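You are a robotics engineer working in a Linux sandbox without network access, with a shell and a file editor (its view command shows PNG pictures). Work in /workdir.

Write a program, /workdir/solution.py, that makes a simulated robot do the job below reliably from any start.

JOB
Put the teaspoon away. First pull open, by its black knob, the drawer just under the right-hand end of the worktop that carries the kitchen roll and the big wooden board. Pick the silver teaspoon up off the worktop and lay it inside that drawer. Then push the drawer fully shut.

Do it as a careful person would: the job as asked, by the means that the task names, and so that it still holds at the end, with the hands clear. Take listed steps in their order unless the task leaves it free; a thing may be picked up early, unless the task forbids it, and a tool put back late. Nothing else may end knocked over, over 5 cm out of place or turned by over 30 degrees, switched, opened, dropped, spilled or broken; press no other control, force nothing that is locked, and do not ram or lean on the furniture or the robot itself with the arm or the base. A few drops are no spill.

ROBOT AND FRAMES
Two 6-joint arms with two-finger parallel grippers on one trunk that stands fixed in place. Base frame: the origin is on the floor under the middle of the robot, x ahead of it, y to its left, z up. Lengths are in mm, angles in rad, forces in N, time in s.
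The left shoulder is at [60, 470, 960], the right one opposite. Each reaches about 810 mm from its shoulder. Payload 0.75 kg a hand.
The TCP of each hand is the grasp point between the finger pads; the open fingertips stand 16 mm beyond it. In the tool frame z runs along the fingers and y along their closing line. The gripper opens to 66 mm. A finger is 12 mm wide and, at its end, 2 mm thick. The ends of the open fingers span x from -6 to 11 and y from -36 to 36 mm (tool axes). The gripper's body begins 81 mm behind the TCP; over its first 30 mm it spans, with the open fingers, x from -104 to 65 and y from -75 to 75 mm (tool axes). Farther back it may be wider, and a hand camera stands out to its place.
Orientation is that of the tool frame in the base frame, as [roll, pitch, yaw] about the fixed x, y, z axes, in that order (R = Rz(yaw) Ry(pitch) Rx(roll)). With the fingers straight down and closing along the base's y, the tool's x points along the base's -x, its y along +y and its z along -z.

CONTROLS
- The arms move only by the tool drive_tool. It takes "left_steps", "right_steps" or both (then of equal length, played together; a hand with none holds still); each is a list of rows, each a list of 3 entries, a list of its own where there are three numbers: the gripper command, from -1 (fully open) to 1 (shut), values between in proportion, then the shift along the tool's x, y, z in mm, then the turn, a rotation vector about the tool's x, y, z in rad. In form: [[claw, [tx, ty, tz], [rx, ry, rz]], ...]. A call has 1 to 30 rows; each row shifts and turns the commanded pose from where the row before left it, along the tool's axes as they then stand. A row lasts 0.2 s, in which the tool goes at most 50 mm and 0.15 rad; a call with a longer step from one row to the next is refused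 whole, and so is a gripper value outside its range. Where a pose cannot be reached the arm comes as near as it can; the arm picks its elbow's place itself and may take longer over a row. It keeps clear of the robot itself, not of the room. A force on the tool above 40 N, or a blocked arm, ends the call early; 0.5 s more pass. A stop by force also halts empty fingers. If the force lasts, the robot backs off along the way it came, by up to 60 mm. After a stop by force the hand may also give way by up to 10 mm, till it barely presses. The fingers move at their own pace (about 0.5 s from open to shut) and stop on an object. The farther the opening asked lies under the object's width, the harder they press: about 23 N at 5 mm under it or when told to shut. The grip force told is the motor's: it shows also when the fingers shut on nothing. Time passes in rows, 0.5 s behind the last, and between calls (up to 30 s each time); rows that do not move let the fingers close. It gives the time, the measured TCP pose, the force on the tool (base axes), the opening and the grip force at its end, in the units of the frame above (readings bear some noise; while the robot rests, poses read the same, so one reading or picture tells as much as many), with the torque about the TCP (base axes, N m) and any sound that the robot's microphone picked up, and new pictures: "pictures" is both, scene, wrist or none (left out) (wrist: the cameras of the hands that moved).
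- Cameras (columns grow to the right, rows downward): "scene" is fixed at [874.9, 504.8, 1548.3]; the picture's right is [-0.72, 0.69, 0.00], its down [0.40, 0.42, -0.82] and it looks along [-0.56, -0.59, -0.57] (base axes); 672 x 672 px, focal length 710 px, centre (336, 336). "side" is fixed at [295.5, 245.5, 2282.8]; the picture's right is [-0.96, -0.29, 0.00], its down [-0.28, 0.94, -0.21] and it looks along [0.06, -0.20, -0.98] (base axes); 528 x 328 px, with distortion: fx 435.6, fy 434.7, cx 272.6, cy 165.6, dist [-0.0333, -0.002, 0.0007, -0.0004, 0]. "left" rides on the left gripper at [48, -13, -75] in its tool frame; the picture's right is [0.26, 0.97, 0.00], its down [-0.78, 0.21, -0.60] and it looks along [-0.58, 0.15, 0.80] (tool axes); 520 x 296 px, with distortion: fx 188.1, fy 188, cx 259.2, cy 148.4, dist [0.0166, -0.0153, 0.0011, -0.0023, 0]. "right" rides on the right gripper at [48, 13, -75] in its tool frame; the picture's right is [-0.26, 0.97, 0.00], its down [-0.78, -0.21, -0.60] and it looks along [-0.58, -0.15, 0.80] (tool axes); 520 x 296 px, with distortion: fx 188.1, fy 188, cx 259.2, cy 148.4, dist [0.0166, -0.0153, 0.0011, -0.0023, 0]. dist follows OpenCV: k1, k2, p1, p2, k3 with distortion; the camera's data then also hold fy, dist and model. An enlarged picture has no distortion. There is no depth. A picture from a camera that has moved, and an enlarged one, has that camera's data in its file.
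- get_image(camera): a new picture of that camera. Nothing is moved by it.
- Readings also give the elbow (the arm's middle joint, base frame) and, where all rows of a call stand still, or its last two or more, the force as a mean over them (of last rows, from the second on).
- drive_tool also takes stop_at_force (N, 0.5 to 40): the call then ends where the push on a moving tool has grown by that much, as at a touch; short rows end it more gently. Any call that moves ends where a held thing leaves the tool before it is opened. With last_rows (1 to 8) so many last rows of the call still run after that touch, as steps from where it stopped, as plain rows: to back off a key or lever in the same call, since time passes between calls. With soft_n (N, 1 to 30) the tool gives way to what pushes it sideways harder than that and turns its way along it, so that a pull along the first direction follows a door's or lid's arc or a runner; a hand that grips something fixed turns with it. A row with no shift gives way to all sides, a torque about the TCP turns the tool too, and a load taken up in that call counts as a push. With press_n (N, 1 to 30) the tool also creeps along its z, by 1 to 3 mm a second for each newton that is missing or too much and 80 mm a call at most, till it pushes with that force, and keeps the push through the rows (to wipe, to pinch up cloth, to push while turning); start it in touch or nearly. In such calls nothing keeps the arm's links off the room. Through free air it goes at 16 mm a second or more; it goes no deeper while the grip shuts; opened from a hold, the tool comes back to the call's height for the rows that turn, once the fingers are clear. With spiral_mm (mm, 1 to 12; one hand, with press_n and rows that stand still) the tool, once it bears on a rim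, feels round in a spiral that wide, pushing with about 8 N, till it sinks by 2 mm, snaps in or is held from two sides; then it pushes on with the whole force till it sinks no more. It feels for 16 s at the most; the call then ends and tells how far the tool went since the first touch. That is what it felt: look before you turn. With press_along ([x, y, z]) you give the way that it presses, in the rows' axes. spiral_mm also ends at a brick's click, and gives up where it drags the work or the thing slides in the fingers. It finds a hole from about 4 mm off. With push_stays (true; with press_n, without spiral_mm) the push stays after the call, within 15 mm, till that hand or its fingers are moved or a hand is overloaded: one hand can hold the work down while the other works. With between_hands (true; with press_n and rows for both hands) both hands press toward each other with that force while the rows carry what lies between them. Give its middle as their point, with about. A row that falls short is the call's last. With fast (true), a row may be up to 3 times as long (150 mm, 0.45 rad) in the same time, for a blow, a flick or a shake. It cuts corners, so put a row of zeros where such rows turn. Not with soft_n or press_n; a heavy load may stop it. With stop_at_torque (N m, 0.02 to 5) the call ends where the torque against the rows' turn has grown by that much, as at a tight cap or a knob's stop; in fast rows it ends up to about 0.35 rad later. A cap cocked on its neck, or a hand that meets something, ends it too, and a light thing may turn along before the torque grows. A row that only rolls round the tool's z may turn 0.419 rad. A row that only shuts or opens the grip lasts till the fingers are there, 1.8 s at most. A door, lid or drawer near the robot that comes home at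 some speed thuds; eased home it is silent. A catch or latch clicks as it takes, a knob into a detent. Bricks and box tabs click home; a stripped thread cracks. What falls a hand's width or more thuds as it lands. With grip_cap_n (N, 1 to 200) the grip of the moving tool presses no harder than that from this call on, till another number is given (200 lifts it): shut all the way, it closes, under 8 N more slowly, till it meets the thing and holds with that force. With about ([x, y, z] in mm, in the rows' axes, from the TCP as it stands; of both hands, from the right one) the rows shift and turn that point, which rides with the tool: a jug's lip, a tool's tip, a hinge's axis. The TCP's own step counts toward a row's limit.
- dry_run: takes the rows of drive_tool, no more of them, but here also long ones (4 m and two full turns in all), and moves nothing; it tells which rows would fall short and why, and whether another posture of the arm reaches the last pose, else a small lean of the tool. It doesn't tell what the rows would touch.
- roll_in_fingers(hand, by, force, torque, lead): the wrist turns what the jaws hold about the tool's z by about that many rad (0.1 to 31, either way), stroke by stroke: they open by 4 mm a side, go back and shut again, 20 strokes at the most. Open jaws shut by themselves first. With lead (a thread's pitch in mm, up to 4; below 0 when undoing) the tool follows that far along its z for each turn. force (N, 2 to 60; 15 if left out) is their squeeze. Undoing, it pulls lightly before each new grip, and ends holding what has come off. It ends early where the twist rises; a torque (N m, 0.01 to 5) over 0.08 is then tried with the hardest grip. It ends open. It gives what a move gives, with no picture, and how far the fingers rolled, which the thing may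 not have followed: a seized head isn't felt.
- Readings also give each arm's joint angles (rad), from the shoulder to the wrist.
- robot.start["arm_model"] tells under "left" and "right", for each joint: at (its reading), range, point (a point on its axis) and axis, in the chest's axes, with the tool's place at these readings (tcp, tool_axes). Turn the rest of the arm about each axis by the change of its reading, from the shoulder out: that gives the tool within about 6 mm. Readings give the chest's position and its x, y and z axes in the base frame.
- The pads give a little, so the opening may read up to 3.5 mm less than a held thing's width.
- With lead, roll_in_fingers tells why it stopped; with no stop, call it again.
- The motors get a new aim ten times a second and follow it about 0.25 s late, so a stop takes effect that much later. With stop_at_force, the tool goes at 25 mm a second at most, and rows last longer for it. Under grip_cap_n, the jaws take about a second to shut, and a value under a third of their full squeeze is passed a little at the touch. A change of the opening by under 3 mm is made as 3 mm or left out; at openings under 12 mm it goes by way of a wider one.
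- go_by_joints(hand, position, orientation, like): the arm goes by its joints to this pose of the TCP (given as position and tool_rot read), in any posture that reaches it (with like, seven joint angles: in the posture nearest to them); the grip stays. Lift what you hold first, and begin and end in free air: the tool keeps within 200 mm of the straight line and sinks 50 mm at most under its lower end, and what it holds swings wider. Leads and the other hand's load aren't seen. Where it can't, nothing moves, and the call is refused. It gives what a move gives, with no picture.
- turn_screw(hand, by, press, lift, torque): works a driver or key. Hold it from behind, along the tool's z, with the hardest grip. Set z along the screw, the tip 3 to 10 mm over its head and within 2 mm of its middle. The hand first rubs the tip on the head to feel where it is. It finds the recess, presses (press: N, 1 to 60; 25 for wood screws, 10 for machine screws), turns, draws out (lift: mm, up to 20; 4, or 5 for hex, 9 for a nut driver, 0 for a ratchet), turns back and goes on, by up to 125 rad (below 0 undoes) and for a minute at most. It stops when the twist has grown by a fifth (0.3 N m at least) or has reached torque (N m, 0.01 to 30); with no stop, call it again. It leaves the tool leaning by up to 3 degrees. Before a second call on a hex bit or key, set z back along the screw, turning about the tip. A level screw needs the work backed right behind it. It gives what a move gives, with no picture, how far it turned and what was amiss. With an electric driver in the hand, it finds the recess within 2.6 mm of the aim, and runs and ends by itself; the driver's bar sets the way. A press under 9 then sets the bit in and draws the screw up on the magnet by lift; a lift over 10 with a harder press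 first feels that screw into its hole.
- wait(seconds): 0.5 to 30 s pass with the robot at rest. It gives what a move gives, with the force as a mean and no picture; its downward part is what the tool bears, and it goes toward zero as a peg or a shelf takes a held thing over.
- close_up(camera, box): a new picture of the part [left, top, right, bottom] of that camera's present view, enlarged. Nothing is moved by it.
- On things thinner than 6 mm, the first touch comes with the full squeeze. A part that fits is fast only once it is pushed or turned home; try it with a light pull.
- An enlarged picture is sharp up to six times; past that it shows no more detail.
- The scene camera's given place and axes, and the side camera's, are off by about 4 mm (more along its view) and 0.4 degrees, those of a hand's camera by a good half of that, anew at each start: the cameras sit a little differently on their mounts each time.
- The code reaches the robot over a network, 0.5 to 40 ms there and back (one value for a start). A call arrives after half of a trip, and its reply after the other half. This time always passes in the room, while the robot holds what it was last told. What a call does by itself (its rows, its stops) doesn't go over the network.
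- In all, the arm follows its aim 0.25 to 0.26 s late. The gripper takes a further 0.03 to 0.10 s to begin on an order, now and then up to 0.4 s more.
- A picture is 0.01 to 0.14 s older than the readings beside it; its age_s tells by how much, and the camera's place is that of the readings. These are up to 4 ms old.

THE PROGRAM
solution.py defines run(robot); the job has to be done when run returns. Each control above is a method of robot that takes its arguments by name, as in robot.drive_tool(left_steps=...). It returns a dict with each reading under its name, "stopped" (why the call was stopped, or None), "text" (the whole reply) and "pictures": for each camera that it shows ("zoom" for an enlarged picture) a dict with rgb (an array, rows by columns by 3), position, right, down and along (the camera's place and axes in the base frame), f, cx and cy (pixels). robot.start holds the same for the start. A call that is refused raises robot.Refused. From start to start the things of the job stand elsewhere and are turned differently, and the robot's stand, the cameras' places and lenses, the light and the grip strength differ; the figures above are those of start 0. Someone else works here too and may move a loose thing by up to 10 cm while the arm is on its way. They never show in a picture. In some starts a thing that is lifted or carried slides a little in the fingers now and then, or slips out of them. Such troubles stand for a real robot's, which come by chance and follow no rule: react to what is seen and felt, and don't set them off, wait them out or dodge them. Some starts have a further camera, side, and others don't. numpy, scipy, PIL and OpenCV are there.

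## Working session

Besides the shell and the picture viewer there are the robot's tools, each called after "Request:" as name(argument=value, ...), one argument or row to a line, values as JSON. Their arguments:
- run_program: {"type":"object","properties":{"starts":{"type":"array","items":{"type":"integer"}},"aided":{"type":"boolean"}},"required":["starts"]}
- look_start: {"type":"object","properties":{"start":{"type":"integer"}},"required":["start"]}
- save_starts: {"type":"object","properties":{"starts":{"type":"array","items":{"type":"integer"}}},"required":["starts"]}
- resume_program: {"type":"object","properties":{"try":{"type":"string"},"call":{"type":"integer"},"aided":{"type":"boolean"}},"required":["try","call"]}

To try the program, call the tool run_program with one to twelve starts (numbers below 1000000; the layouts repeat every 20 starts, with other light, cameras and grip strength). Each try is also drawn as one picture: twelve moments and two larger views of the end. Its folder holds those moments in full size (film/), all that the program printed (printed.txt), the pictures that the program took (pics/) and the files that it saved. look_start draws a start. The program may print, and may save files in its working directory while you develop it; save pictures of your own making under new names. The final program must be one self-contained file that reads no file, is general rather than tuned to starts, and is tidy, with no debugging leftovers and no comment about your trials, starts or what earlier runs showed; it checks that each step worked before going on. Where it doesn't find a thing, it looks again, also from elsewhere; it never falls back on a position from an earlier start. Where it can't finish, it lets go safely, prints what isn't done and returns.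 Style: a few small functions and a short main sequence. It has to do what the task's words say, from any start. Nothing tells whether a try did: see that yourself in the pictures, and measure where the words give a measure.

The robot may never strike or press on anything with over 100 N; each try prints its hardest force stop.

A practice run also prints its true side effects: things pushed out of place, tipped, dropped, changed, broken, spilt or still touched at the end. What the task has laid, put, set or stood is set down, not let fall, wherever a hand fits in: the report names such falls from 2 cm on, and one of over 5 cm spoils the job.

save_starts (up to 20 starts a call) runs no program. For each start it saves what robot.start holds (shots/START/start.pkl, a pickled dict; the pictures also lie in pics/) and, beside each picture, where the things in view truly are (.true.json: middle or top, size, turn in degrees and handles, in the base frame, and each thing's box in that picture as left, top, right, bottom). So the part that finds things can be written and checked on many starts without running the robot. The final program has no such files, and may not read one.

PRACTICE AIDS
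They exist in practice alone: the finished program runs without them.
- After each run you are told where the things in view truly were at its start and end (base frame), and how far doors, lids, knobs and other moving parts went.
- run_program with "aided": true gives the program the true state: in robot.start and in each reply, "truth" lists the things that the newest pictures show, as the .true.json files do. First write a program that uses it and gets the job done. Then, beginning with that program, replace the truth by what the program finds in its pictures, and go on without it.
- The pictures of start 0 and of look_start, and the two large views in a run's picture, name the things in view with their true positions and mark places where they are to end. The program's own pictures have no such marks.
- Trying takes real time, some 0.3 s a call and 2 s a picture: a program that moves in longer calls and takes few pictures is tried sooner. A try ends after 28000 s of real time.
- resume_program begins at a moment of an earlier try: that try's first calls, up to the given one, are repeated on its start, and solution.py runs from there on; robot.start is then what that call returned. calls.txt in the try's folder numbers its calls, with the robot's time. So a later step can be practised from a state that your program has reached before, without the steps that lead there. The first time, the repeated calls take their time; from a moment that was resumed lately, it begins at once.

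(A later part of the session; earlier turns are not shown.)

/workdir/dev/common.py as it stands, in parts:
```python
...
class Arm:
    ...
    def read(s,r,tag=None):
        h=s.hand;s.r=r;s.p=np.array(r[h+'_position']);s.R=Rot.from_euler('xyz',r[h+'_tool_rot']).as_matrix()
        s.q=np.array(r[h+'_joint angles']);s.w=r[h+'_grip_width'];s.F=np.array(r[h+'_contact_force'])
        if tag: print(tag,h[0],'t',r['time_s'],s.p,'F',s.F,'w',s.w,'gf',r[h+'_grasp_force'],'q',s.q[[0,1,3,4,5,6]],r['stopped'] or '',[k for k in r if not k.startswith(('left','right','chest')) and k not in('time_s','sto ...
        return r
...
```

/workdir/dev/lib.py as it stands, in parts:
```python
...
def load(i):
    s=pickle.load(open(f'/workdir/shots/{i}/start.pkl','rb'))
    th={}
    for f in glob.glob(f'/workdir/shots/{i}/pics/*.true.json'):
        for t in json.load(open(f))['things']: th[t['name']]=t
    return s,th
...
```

Request:
run_program(
  starts=[413,414,415,416,417,418,419,420,421,422,423,424],
)

```text
start 413: the program ran to its end; ended at 205 s after 107 calls; force stops 2, the hardest at 58 N; side effects: none; picture: runs/103_start413/film.png
truly, at the start (base frame, mm): cutlery drawer middle [710.0, -236.0, 763.0], slid to 0.0 (shut 0.0, open 410.0); teaspoon middle [679.0, -269.0, 917.0], turned -90.0 degrees; magnetic planner middle [-76.0, -952.0, 1070.0], turned 135.0 degrees
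truly, at the end (base frame, mm): cutlery drawer middle [710.0, -236.0, 763.0], slid to 0.0 (shut 0.0, open 410.0); teaspoon middle [573.0, -297.0, 743.0], turned 19.0 degrees; magnetic planner middle [-76.0, -952.0, 1070.0], turned 135.0 degrees
truly, parts that move: cutlery drawer slides from 0 (shut) to 410 (open) mm: 0 at the start, 0 to 274.4 on the way, 0 at the end; cereal cupboard door turns from 0 (shut) to 100 (open) degrees: 0 at the start, 0 to 0 on the way, 0 at the end; utensil drawer slides from 0 (shut) to 410 (open) mm: 0 at the start, 0 to 0 on the way, 0 at the end

start 414: the program ran to its end; ended at 243 s after 132 calls; force stops 1, the hardest at 40 N; side effects: none; picture: runs/103_start414/film.png
truly, at the start (base frame, mm): cutlery drawer middle [710.0, -307.0, 763.0], slid to 0.0 (shut 0.0, open 410.0); teaspoon middle [659.0, -270.0, 917.0], turned -102.0 degrees; toddler beaker middle [517.0, -418.0, 953.0], turned -135.0 degrees
truly, at the end (base frame, mm): cutlery drawer middle [710.0, -307.0, 763.0], slid to 0.0 (shut 0.0, open 410.0); teaspoon middle [590.0, -317.0, 743.0], turned -155.0 degrees; toddler beaker middle [517.0, -418.0, 953.0], turned -135.0 degrees
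truly, parts that move: cutlery drawer slides from 0 (shut) to 410 (open) mm: 0 at the start, 0 to 274.8 on the way, 0 at the end; cereal cupboard door turns from 0 (shut) to 100 (open) degrees: 0 at the start, 0 to 0 on the way, 0 at the end

start 415: the program ran to its end; ended at 234 s after 125 calls; force stops 0; side effects: none; picture: runs/103_start415/film.png
truly, at the start (base frame, mm): cutlery drawer middle [710.0, -307.0, 763.0], slid to 0.0 (shut 0.0, open 410.0); teaspoon middle [617.0, -185.0, 917.0], turned 139.0 degrees; toddler beaker middle [570.0, -420.0, 953.0], turned -135.0 degrees
truly, at the end (base frame, mm): cutlery drawer middle [710.0, -307.0, 763.0], slid to 0.0 (shut 0.0, open 410.0); teaspoon middle [613.0, -318.0, 743.0], turned 67.0 degrees; toddler beaker middle [570.0, -420.0, 953.0], turned -135.0 degrees
truly, parts that move: cutlery drawer slides from 0 (shut) to 410 (open) mm: 0 at the start, 0 to 273.7 on the way, 0 at the end; cereal cupboard door turns from 0 (shut) to 100 (open) degrees: 0 at the start, 0 to 0 on the way, 0 at the end

start 416: the program ran to its end; ended at 205 s after 111 calls; force stops 1, the hardest at 40 N; side effects: none; picture: runs/103_start416/film.png
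truly, at the start (base frame, mm): cutlery drawer middle [675.0, -272.0, 763.0], slid to 0.0 (shut 0.0, open 410.0); teaspoon middle [540.0, -194.0, 917.0], turned -80.0 degrees; toddler beaker middle [579.0, -480.0, 953.0], turned -135.0 degrees
truly, at the end (base frame, mm): cutlery drawer middle [675.0, -272.0, 763.0], slid to 0.0 (shut 0.0, open 410.0); teaspoon middle [565.0, -273.0, 743.0], turned -137.0 degrees; toddler beaker middle [579.0, -480.0, 953.0], turned -135.0 degrees
truly, parts that move: cutlery drawer slides from 0 (shut) to 410 (open) mm: 0 at the start, 0 to 250.9 on the way, 0 at the end; cereal cupboard door turns from 0 (shut) to 100 (open) degrees: 0 at the start, 0 to 0 on the way, 0 at the end; utensil drawer slides from 0 (shut) to 410 (open) mm: 0 at the start, 0 to 0 on the way, 0 at the end

start 417: the program ran to its end; ended at 203 s after 116 calls; force stops 1, the hardest at 50 N; side effects: none; picture: runs/103_start417/film.png
truly, at the start (base frame, mm): cutlery drawer middle [710.0, -236.0, 763.0], slid to 0.0 (shut 0.0, open 410.0); teaspoon middle [672.0, -230.0, 917.0], turned -31.0 degrees; magnetic planner middle [-76.0, -952.0, 1070.0], turned 135.0 degrees
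truly, at the end (base frame, mm): cutlery drawer middle [710.0, -236.0, 763.0], slid to 0.0 (shut 0.0, open 410.0); teaspoon middle [693.0, -202.0, 743.0], turned 33.0 degrees; magnetic planner middle [-76.0, -952.0, 1070.0], turned 135.0 degrees
truly, parts that move: cutlery drawer slides from 0 (shut) to 410 (open) mm: 0 at the start, 0 to 277.4 on the way, 0 at the end; cereal cupboard door turns from 0 (shut) to 100 (open) degrees: 0 at the start, 0 to 0 on the way, 0 at the end; utensil drawer slides from 0 (shut) to 410 (open) mm: 0 at the start, 0 to 0 on the way, 0 at the end

start 418: the program ran to its end; ended at 201 s after 106 calls; force stops 0; side effects: none; picture: runs/103_start418/film.png
truly, at the start (base frame, mm): cutlery drawer middle [710.0, -377.0, 763.0], slid to 0.0 (shut 0.0, open 410.0); teaspoon middle [598.0, -493.0, 917.0], turned 37.0 degrees; toddler beaker middle [637.0, -609.0, 953.0], turned -135.0 degrees
truly, at the end (base frame, mm): cutlery drawer middle [710.0, -377.0, 763.0], slid to -0.0 (shut 0.0, open 410.0); teaspoon middle [624.0, -393.0, 743.0], turned 48.0 degrees
truly, parts that move: cutlery drawer slides from 0 (shut) to 410 (open) mm: 0 at the start, 0 to 275.1 on the way, -0 at the end; cereal cupboard door turns from 0 (shut) to 100 (open) degrees: 0 at the start, 0 to 0 on the way, 0 at the end; utensil drawer slides from 0 (shut) to 410 (open) mm: 0 at the start, 0 to 0 on the way, 0 at the end

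start 419: the program ran to its end; ended at 196 s after 104 calls; force stops 1, the hardest at 40 N; side effects: none; picture: runs/103_start419/film.png
truly, at the start (base frame, mm): cutlery drawer middle [710.0, -236.0, 763.0], slid to 0.0 (shut 0.0, open 410.0); teaspoon middle [598.0, -81.0, 917.0], turned 28.0 degrees
truly, at the end (base frame, mm): cutlery drawer middle [710.0, -236.0, 763.0], slid to 0.0 (shut 0.0, open 410.0); teaspoon middle [615.0, -264.0, 743.0], turned 45.0 degrees
truly, parts that move: cutlery drawer slides from 0 (shut) to 410 (open) mm: 0 at the start, 0 to 277 on the way, 0 at the end; cereal cupboard door turns from 0 (shut) to 100 (open) degrees: 0 at the start, 0 to 0 on the way, 0 at the end; utensil drawer slides from 0 (shut) to 410 (open) mm: 0 at the start, 0 to 0 on the way, 0 at the end

start 420: the program ran to its end; ended at 204 s after 108 calls; force stops 1, the hardest at 45 N; side effects: none; picture: runs/103_start420/film.png
truly, at the start (base frame, mm): cutlery drawer middle [745.0, -272.0, 763.0], slid to 0.0 (shut 0.0, open 410.0); teaspoon middle [598.0, -169.0, 917.0], turned 12.0 degrees; toddler beaker middle [525.0, -355.0, 953.0], turned -135.0 degrees
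truly, at the end (base frame, mm): cutlery drawer middle [745.0, -272.0, 763.0], slid to -0.0 (shut 0.0, open 410.0); teaspoon middle [644.0, -299.0, 743.0], turned 45.0 degrees; toddler beaker middle [525.0, -355.0, 953.0], turned -135.0 degrees
truly, parts that move: cutlery drawer slides from 0 (shut) to 410 (open) mm: 0 at the start, 0 to 275.2 on the way, -0 at the end; cereal cupboard door turns from 0 (shut) to 100 (open) degrees: 0 at the start, 0 to 0 on the way, 0 at the end

start 421: the program ran to its end; ended at 258 s after 139 calls; force stops 1, the hardest at 40 N; side effects: none; picture: runs/103_start421/film.png
truly, at the start (base frame, mm): cutlery drawer middle [745.0, -272.0, 763.0], slid to 0.0 (shut 0.0, open 410.0); teaspoon middle [634.0, -160.0, 917.0], turned -109.0 degrees; toddler beaker middle [524.0, -354.0, 953.0], turned -135.0 degrees
truly, at the end (base frame, mm): cutlery drawer middle [745.0, -272.0, 763.0], slid to 0.0 (shut 0.0, open 410.0); teaspoon middle [628.0, -278.0, 743.0], turned 59.0 degrees; far1 drawer top [796.0, -322.0, 736.0], turned -135.0 degrees; toddler beaker middle [524.0, -354.0, 953.0], turned -135.0 degrees; magnetic planner middle [-40.0, -988.0, 1070.0], turned 135.0 degrees
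truly, parts that move: cutlery drawer slides from 0 (shut) to 410 (open) mm: 0 at the start, 0 to 277.2 on the way, 0 at the end; cereal cupboard door turns from 0 (shut) to 100 (open) degrees: 0 at the start, 0 to 0 on the way, 0 at the end; utensil drawer slides from 0 (shut) to 410 (open) mm: 0 at the start, 0 to 0 on the way, 0 at the end

start 422: the program ran to its end; ended at 166 s after 96 calls; force stops 0; side effects: none; picture: runs/103_start422/film.png
truly, at the start (base frame, mm): cutlery drawer middle [781.0, -519.0, 763.0], slid to 0.0 (shut 0.0, open 410.0); teaspoon middle [671.0, -483.0, 917.0], turned 118.0 degrees; toddler beaker middle [588.0, -684.0, 953.0], turned -135.0 degrees
truly, at the end (base frame, mm): cutlery drawer middle [781.0, -519.0, 763.0], slid to 0.0 (shut 0.0, open 410.0); teaspoon middle [687.0, -558.0, 743.0], turned 70.0 degrees; toddler beaker middle [588.0, -684.0, 953.0], turned -135.0 degrees
truly, parts that move: cutlery drawer slides from 0 (shut) to 410 (open) mm: 0 at the start, 0 to 294.7 on the way, 0 at the end; cereal cupboard door turns from 0 (shut) to 100 (open) degrees: 0 at the start, 0 to 0 on the way, 0 at the end; utensil drawer slides from 0 (shut) to 410 (open) mm: 0 at the start, 0 to 0 on the way, 0 at the end

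start 423: the program ran to its end; ended at 176 s after 103 calls; force stops 3, the hardest at 48 N; side effects: none; picture: runs/103_start423/film.png
truly, at the start (base frame, mm): cutlery drawer middle [710.0, -165.0, 763.0], slid to 0.0 (shut 0.0, open 410.0); teaspoon middle [628.0, -199.0, 917.0], turned -14.0 degrees; magnetic planner middle [-75.0, -882.0, 1070.0], turned 135.0 degrees
truly, at the end (base frame, mm): cutlery drawer middle [710.0, -165.0, 763.0], slid to -0.0 (shut 0.0, open 410.0); teaspoon middle [621.0, -205.0, 743.0], turned 18.0 degrees; far1 drawer top [761.0, -216.0, 736.0], turned -135.0 degrees; magnetic planner middle [-75.0, -882.0, 1070.0], turned 135.0 degrees
truly, parts that move: cutlery drawer slides from 0 (shut) to 410 (open) mm: 0 at the start, 0 to 284 on the way, -0 at the end; cereal cupboard door turns from 0 (shut) to 100 (open) degrees: 0 at the start, 0 to 0 on the way, 0 at the end; utensil drawer slides from 0 (shut) to 410 (open) mm: 0 at the start, 0 to 0 on the way, 0 at the end

start 424: the program ran to its end; ended at 78 s after 43 calls; force stops 0; side effects: none; picture: runs/103_start424/film.png
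truly, at the start (base frame, mm): cutlery drawer middle [769.0, 35.0, 763.0], slid to 0.0 (shut 0.0, open 410.0); teaspoon middle [806.0, 102.0, 917.0], turned -113.0 degrees
truly, at the end (base frame, mm): cutlery drawer middle [625.0, 35.0, 763.0], slid to 144.4 (shut 0.0, open 410.0); teaspoon middle [806.0, 102.0, 917.0], turned -113.0 degrees
truly, parts that move: cutlery drawer slides from 0 (shut) to 410 (open) mm: 0 at the start, 0 to 144.4 on the way, 144.4 at the end; cereal cupboard door turns from 0 (shut) to 100 (open) degrees: 0 at the start, 0 to 0 on the way, 0 at the end
Not done: opening the drawer, laying the spoon in the drawer, shutting the drawer (the drawer did not open far enough).
```

Request:
run_program(
  starts=[425,426,427,428,429,430,431,432,433,434,435,436],
)

```text
start 425: the program ran to its end; ended at 204 s after 108 calls; force stops 1, the hardest at 40 N; side effects: none; picture: runs/104_start425/film.png
truly, at the start (base frame, mm): cutlery drawer middle [710.0, -236.0, 763.0], slid to 0.0 (shut 0.0, open 410.0); teaspoon middle [612.0, -203.0, 917.0], turned -77.0 degrees; toddler beaker middle [508.0, -339.0, 953.0], turned -135.0 degrees
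truly, at the end (base frame, mm): cutlery drawer middle [710.0, -236.0, 763.0], slid to -0.0 (shut 0.0, open 410.0); teaspoon middle [578.0, -285.0, 743.0], turned 14.0 degrees; toddler beaker middle [508.0, -339.0, 953.0], turned -135.0 degrees; magnetic planner middle [-76.0, -952.0, 1070.0], turned 135.0 degrees
truly, parts that move: cutlery drawer slides from 0 (shut) to 410 (open) mm: 0 at the start, 0 to 283.5 on the way, -0 at the end; cereal cupboard door turns from 0 (shut) to 100 (open) degrees: 0 at the start, 0 to 0 on the way, 0 at the end

start 426: the program ran to its end; ended at 231 s after 122 calls; force stops 2, the hardest at 68 N; side effects: none; picture: runs/104_start426/film.png
truly, at the start (base frame, mm): cutlery drawer middle [710.0, -236.0, 763.0], slid to 0.0 (shut 0.0, open 410.0); teaspoon middle [607.0, -93.0, 917.0], turned 160.0 degrees; magnetic planner middle [-76.0, -952.0, 1070.0], turned 135.0 degrees
truly, at the end (base frame, mm): cutlery drawer middle [710.0, -236.0, 763.0], slid to -0.0 (shut 0.0, open 410.0); teaspoon middle [626.0, -239.0, 743.0], turned -124.0 degrees; magnetic planner middle [-76.0, -952.0, 1070.0], turned 135.0 degrees
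truly, parts that move: cutlery drawer slides from 0 (shut) to 410 (open) mm: 0 at the start, 0 to 278.3 on the way, -0 at the end; cereal cupboard door turns from 0 (shut) to 100 (open) degrees: 0 at the start, 0 to 0 on the way, 0 at the end

start 427: the program ran to its end; ended at 213 s after 115 calls; force stops 0; side effects: none; picture: runs/104_start427/film.png
truly, at the start (base frame, mm): cutlery drawer middle [781.0, -378.0, 763.0], slid to 0.0 (shut 0.0, open 410.0); teaspoon middle [679.0, -245.0, 917.0], turned 170.0 degrees; toddler beaker middle [556.0, -457.0, 953.0], turned -135.0 degrees
truly, at the end (base frame, mm): cutlery drawer middle [781.0, -378.0, 763.0], slid to 0.0 (shut 0.0, open 410.0); teaspoon middle [669.0, -376.0, 743.0], turned -138.0 degrees; toddler beaker middle [556.0, -457.0, 953.0], turned -135.0 degrees
truly, parts that move: cutlery drawer slides from 0 (shut) to 410 (open) mm: 0 at the start, 0 to 260.7 on the way, 0 at the end; cereal cupboard door turns from 0 (shut) to 100 (open) degrees: 0 at the start, 0 to 0 on the way, 0 at the end

start 428: the program ran to its end; ended at 199 s after 106 calls; force stops 0; side effects: none; picture: runs/104_start428/film.png
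truly, at the start (base frame, mm): cutlery drawer middle [710.0, -236.0, 763.0], slid to 0.0 (shut 0.0, open 410.0); teaspoon middle [528.0, -227.0, 917.0], turned 114.0 degrees; magnetic planner middle [-76.0, -952.0, 1070.0], turned 135.0 degrees
truly, at the end (base frame, mm): cutlery drawer middle [710.0, -236.0, 763.0], slid to 0.0 (shut 0.0, open 410.0); teaspoon middle [596.0, -259.0, 743.0], turned 44.0 degrees; magnetic planner middle [-76.0, -952.0, 1070.0], turned 135.0 degrees
truly, parts that move: cutlery drawer slides from 0 (shut) to 410 (open) mm: 0 at the start, 0 to 276.7 on the way, 0 at the end; cereal cupboard door turns from 0 (shut) to 100 (open) degrees: 0 at the start, 0 to 0 on the way, 0 at the end

start 429: the program ran to its end; ended at 199 s after 107 calls; force stops 2, the hardest at 48 N; side effects: none; picture: runs/104_start429/film.png
truly, at the start (base frame, mm): cutlery drawer middle [781.0, -236.0, 763.0], slid to 0.0 (shut 0.0, open 410.0); teaspoon middle [647.0, -107.0, 917.0], turned -140.0 degrees; toddler beaker middle [595.0, -395.0, 953.0], turned -135.0 degrees
truly, at the end (base frame, mm): cutlery drawer middle [781.0, -236.0, 763.0], slid to -0.0 (shut 0.0, open 410.0); teaspoon middle [694.0, -239.0, 743.0], turned -123.0 degrees; far1 drawer top [832.0, -287.0, 736.0], turned -135.0 degrees; magnetic planner middle [-5.0, -952.0, 1070.0], turned 135.0 degrees
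truly, parts that move: cutlery drawer slides from 0 (shut) to 410 (open) mm: 0 at the start, 0 to 279.5 on the way, -0 at the end; cereal cupboard door turns from 0 (shut) to 100 (open) degrees: 0 at the start, 0 to 0 on the way, 0 at the end

start 430: the program ran to its end; ended at 207 s after 112 calls; force stops 1, the hardest at 40 N; side effects: none; picture: runs/104_start430/film.png
truly, at the start (base frame, mm): cutlery drawer middle [710.0, -236.0, 763.0], slid to 0.0 (shut 0.0, open 410.0); teaspoon middle [553.0, -175.0, 917.0], turned -75.0 degrees; magnetic planner middle [-76.0, -952.0, 1070.0], turned 135.0 degrees
truly, at the end (base frame, mm): cutlery drawer middle [710.0, -236.0, 763.0], slid to 0.0 (shut 0.0, open 410.0); teaspoon middle [617.0, -244.0, 743.0], turned -160.0 degrees; magnetic planner middle [-76.0, -952.0, 1070.0], turned 135.0 degrees
truly, parts that move: cutlery drawer slides from 0 (shut) to 410 (open) mm: 0 at the start, 0 to 275.1 on the way, 0 at the end; cereal cupboard door turns from 0 (shut) to 100 (open) degrees: 0 at the start, 0 to 0 on the way, 0 at the end; utensil drawer slides from 0 (shut) to 410 (open) mm: 0 at the start, 0 to 0 on the way, 0 at the end

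start 431: the program ran to its end; ended at 195 s after 111 calls; force stops 0; side effects: none; picture: runs/104_start431/film.png
truly, at the start (base frame, mm): cutlery drawer middle [745.0, -272.0, 763.0], slid to 0.0 (shut 0.0, open 410.0); teaspoon middle [576.0, -240.0, 917.0], turned -165.0 degrees; magnetic planner middle [-40.0, -988.0, 1070.0], turned 135.0 degrees
truly, at the end (base frame, mm): cutlery drawer middle [745.0, -272.0, 763.0], slid to 0.0 (shut 0.0, open 410.0); teaspoon middle [652.0, -287.0, 743.0], turned -136.0 degrees; magnetic planner middle [-40.0, -988.0, 1070.0], turned 135.0 degrees
truly, parts that move: cutlery drawer slides from 0 (shut) to 410 (open) mm: 0 at the start, 0 to 278.7 on the way, 0 at the end; cereal cupboard door turns from 0 (shut) to 100 (open) degrees: 0 at the start, 0 to 0 on the way, 0 at the end

start 432: the program ran to its end; ended at 225 s after 116 calls; force stops 1, the hardest at 50 N; side effects: none; picture: runs/104_start432/film.png
truly, at the start (base frame, mm): cutlery drawer middle [675.0, -272.0, 763.0], slid to 0.0 (shut 0.0, open 410.0); teaspoon middle [622.0, -209.0, 917.0], turned -39.0 degrees; toddler beaker middle [467.0, -368.0, 953.0], turned -135.0 degrees
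truly, at the end (base frame, mm): cutlery drawer middle [675.0, -272.0, 763.0], slid to 0.0 (shut 0.0, open 410.0); teaspoon middle [565.0, -263.0, 743.0], turned 46.0 degrees; toddler beaker middle [467.0, -368.0, 953.0], turned -135.0 degrees
truly, parts that move: cutlery drawer slides from 0 (shut) to 410 (open) mm: 0 at the start, 0 to 225.1 on the way, 0 at the end; cereal cupboard door turns from 0 (shut) to 100 (open) degrees: 0 at the start, 0 to 0 on the way, 0 at the end; utensil drawer slides from 0 (shut) to 410 (open) mm: 0 at the start, 0 to 0 on the way, 0 at the end

start 433: the program ran to its end; ended at 273 s after 159 calls; force stops 1, the hardest at 40 N; side effects: none; picture: runs/104_start433/film.png
truly, at the start (base frame, mm): cutlery drawer middle [710.0, -236.0, 763.0], slid to 0.0 (shut 0.0, open 410.0); teaspoon middle [679.0, -269.0, 917.0], turned -90.0 degrees
truly, at the end (base frame, mm): cutlery drawer middle [710.0, -236.0, 763.0], slid to 0.0 (shut 0.0, open 410.0); teaspoon middle [587.0, -284.0, 743.0], turned 31.0 degrees; magnetic planner middle [-75.0, -952.0, 1070.0], turned 135.0 degrees
truly, parts that move: cutlery drawer slides from 0 (shut) to 410 (open) mm: 0 at the start, 0 to 276.1 on the way, 0 at the end; cereal cupboard door turns from 0 (shut) to 100 (open) degrees: 0 at the start, 0 to 0 on the way, 0 at the end

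start 434: the program ran to its end; ended at 199 s after 107 calls; force stops 1, the hardest at 40 N; side effects: none; picture: runs/104_start434/film.png
truly, at the start (base frame, mm): cutlery drawer middle [710.0, -307.0, 763.0], slid to 0.0 (shut 0.0, open 410.0); teaspoon middle [659.0, -270.0, 917.0], turned -102.0 degrees; magnetic planner middle [-76.0, -1023.0, 1070.0], turned 135.0 degrees; toddler beaker middle [517.0, -418.0, 953.0], turned -135.0 degrees
truly, at the end (base frame, mm): cutlery drawer middle [710.0, -307.0, 763.0], slid to -0.0 (shut 0.0, open 410.0); teaspoon middle [644.0, -265.0, 743.0], turned -129.0 degrees; toddler beaker middle [517.0, -418.0, 953.0], turned -135.0 degrees
truly, parts that move: cutlery drawer slides from 0 (shut) to 410 (open) mm: 0 at the start, 0 to 275.6 on the way, -0 at the end; cereal cupboard door turns from 0 (shut) to 100 (open) degrees: 0 at the start, 0 to 0 on the way, 0 at the end

start 435: the program ran to its end; ended at 238 s after 134 calls; force stops 5, the hardest at 40 N; side effects: none; picture: runs/104_start435/film.png
truly, at the start (base frame, mm): cutlery drawer middle [710.0, -307.0, 763.0], slid to 0.0 (shut 0.0, open 410.0); teaspoon middle [617.0, -185.0, 917.0], turned 139.0 degrees; toddler beaker middle [570.0, -420.0, 953.0], turned -135.0 degrees
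truly, at the end (base frame, mm): cutlery drawer middle [710.0, -307.0, 763.0], slid to 0.0 (shut 0.0, open 410.0); teaspoon middle [597.0, -317.0, 743.0], turned -147.0 degrees; toddler beaker middle [570.0, -420.0, 953.0], turned -135.0 degrees
truly, parts that move: cutlery drawer slides from 0 (shut) to 410 (open) mm: 0 at the start, 0 to 274.1 on the way, 0 at the end; cereal cupboard door turns from 0 (shut) to 100 (open) degrees: 0 at the start, 0 to 0 on the way, 0 at the end

start 436: the program ran to its end; ended at 216 s after 119 calls; force stops 2, the hardest at 43 N; side effects: none; picture: runs/104_start436/film.png
truly, at the start (base frame, mm): cutlery drawer middle [675.0, -272.0, 763.0], slid to 0.0 (shut 0.0, open 410.0); teaspoon middle [540.0, -194.0, 917.0], turned -80.0 degrees; toddler beaker middle [579.0, -480.0, 953.0], turned -135.0 degrees
truly, at the end (base frame, mm): cutlery drawer middle [675.0, -272.0, 763.0], slid to -0.0 (shut 0.0, open 410.0); teaspoon middle [579.0, -295.0, 743.0], turned -135.0 degrees; toddler beaker middle [579.0, -480.0, 953.0], turned -135.0 degrees
truly, parts that move: cutlery drawer slides from 0 (shut) to 410 (open) mm: 0 at the start, 0 to 263.1 on the way, -0 at the end; cereal cupboard door turns from 0 (shut) to 100 (open) degrees: 0 at the start, 0 to 0 on the way, 0 at the end; utensil drawer slides from 0 (shut) to 410 (open) mm: 0 at the start, 0 to 0 on the way, 0 at the end
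```

```bash
cd /workdir && cmp solution.py runs/104_start436/solution.py && cmp solution.py runs/103_start413/solution.py && echo same; ls runs/104_start433; for d in runs/103_* runs/104_*; do echo -n "${d##*start}:"; python3 - $d <<'E'
import sys,glob,json
d=sys.argv[1]; o=''
for f in sorted(glob.glob(d+'/pics/*.json')):
    n=f.split('/')[-1][:-5].split('_')
    if n[0]=='000': continue
    o+={'zoom':'z','left':'L','right':'R','scene':'S','side':'T'}[n[1]]
import re
print(' looks at worktop',len(re.findall('[ST]',o))-1,'hand looks at spoon',len(re.findall('Rz(?!z)|Rz(?=zz[ST])',o)), open(d+'/printed.txt').read().strip()[:60], end=' | ')
E
done; echo; grep -nE "#" solution.py | grep -iE "start [0-9]|trial|run " ; wc -l solution.py
```

```text
same
calls.txt
film
film.png
pics
printed.txt
solution.py
413: looks at worktop 2 hand looks at spoon 4  | 414: looks at worktop 3 hand looks at spoon 6  | 415: looks at worktop 3 hand looks at spoon 6  | 416: looks at worktop 2 hand looks at spoon 4  | 417: looks at worktop 2 hand looks at spoon 4  | 418: looks at worktop 2 hand looks at spoon 4  | 419: looks at worktop 2 hand looks at spoon 4  | 420: looks at worktop 2 hand looks at spoon 4  | 421: looks at worktop 3 hand looks at spoon 6  | 422: looks at worktop 3 hand looks at spoon 6  | 423: looks at worktop 3 hand looks at spoon 4  | 424: looks at worktop 0 hand looks at spoon 0 Not done: opening the drawer, laying the spoon in the drawer | 425: looks at worktop 2 hand looks at spoon 4  | 426: looks at worktop 2 hand looks at spoon 4  | 427: looks at worktop 2 hand looks at spoon 6  | 428: looks at worktop 2 hand looks at spoon 4  | 429: looks at worktop 2 hand looks at spoon 4  | 430: looks at worktop 2 hand looks at spoon 4  | 431: looks at worktop 2 hand looks at spoon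 4  | 432: looks at worktop 2 hand looks at spoon 2  | 433: looks at worktop 3 hand looks at spoon 7  | 434: looks at worktop 2 hand looks at spoon 4  | 435: looks at worktop 2 hand looks at spoon 4  | 436: looks at worktop 2 hand looks at spoon 4  | 
1014 solution.py
```

View /workdir/runs/104_start433/film.png

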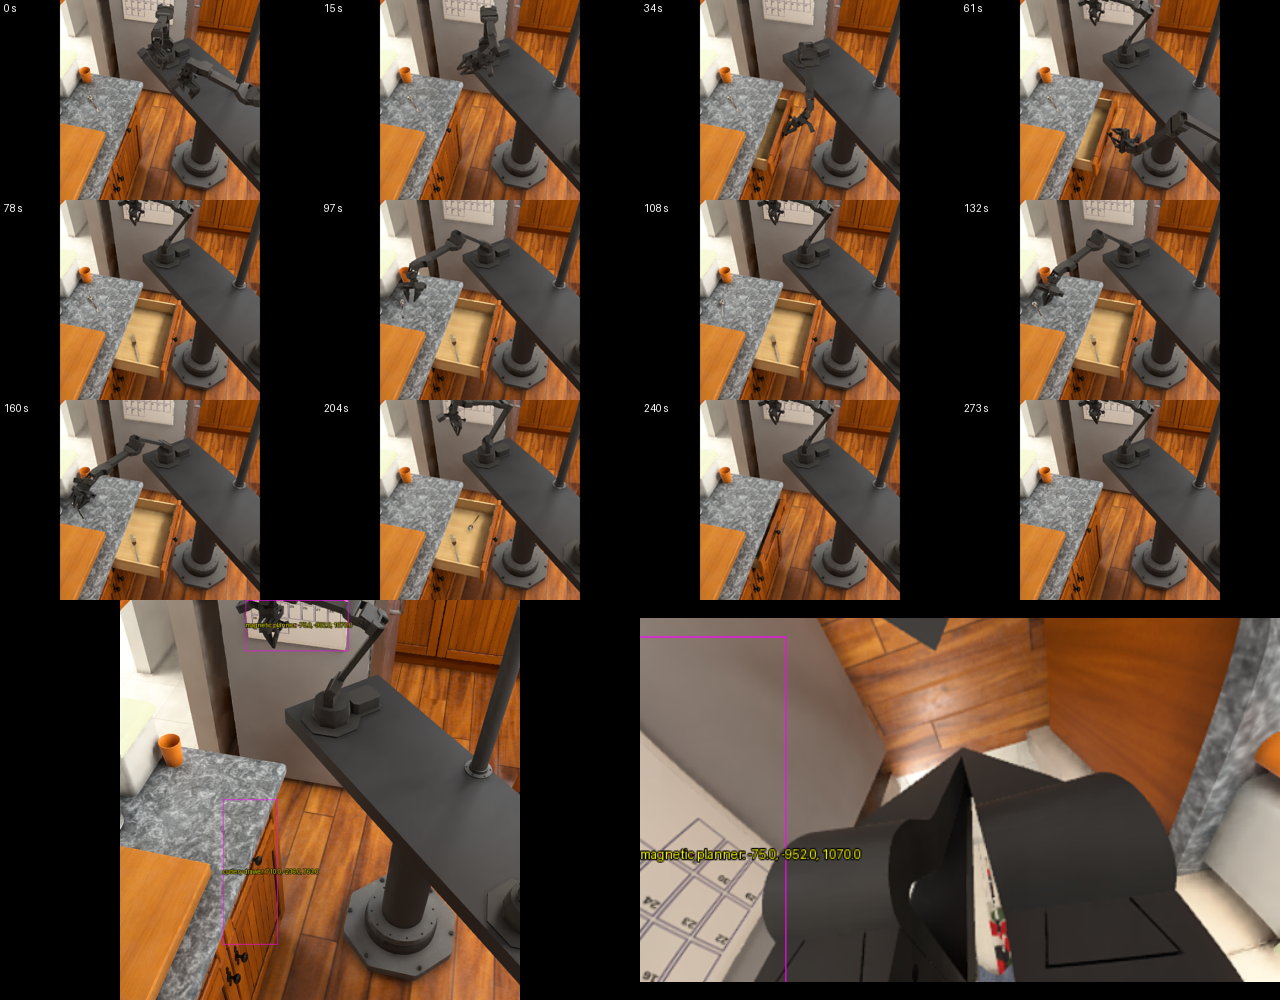

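View /workdir/runs/104_start435/film.png

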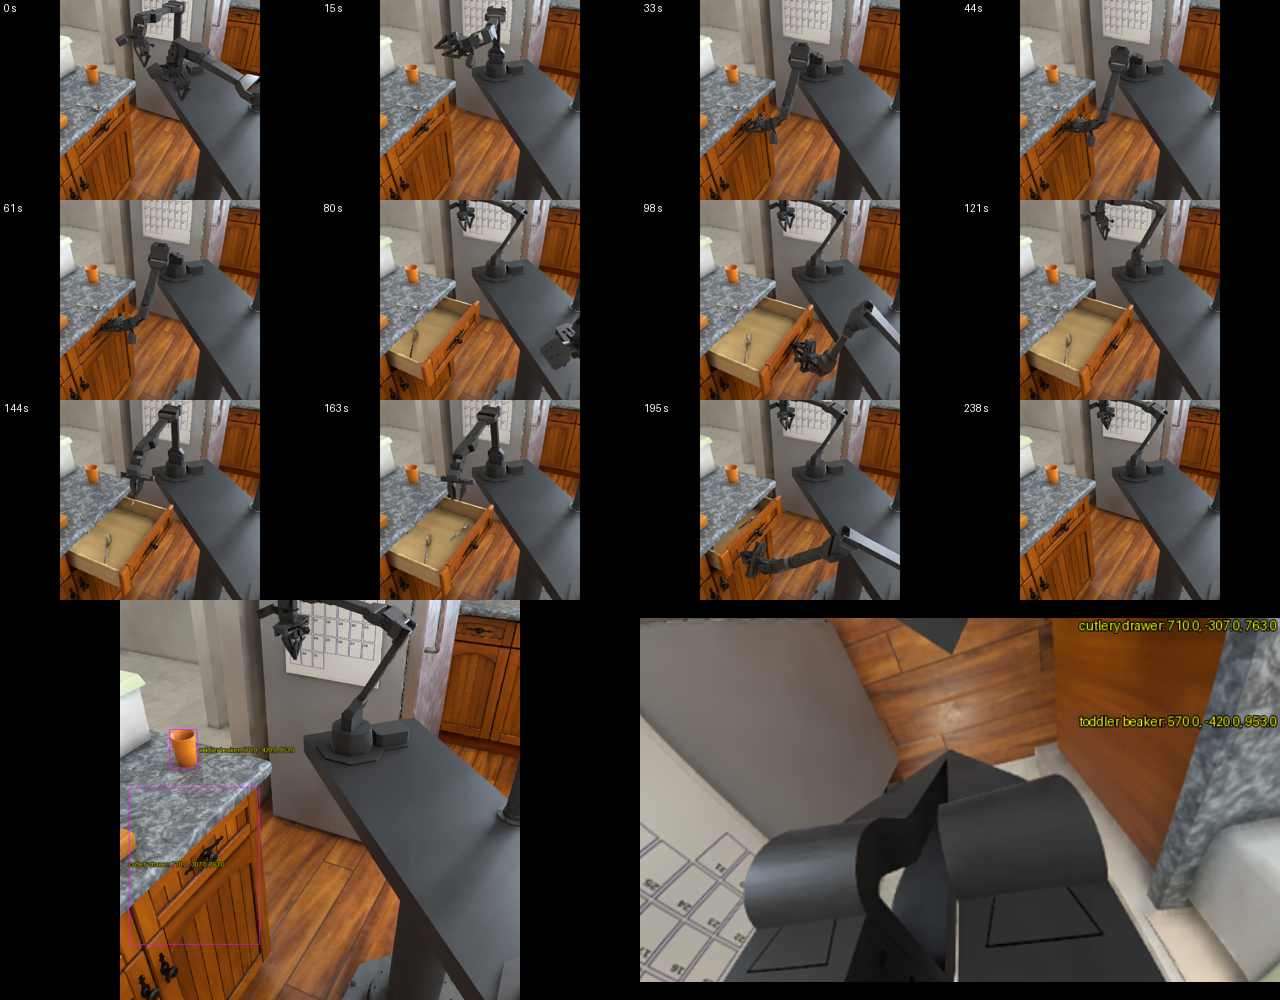

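```bash
cd /workdir && python3 - <<'E'
import glob,json
for d in sorted(glob.glob('runs/10[34]_*')):
    o=''
    for f in sorted(glob.glob(d+'/pics/*.json')):
        n=f.split('/')[-1][:-5].split('_')
        if n[0]=='000': continue
        m=json.load(open(f))
        if n[1]=='zoom': o+='h' if m['position'][2]<1300 else '.'
        elif n[1] in('scene','side'): o+='|'
    s=''.join(c for c in o if c!='.' ) 
    print(d[-3:],s, o[o.index('h')-3:o.rindex('h')+1] if 'h' in o else '',end='   ')
E
```

```text
413 ||hh| ...hh   414 ||hh|hh| ...hh..|....hh   415 ||hh|hh| ...hh..|.hh   416 ||hh| ...hh   417 ||hh| .|.hh   418 ||hh| |..hh   419 ||hh| .|.hh   420 ||hh| ...hh   421 ||hh|hh| .|.hh..|....hh   422 ||hh|hh| .|.hh..|....hh   423 ||hh|hh| .|.hh..|....hh   424 |    425 ||hh| ...hh   426 ||hh| ...hh   427 ||hh| ...hh   428 ||hh| ...hh   429 ||hh| .|.hh   430 ||hh| ...hh   431 ||hh| .|.hh   432 ||hh| .|.hh   433 ||hh|hh|hhhhhh .|.hh..|...hh..|...hh..hhhh   434 ||hh| .|.hh   435 ||hh| ...hh   436 ||hh| .|.hh   
```

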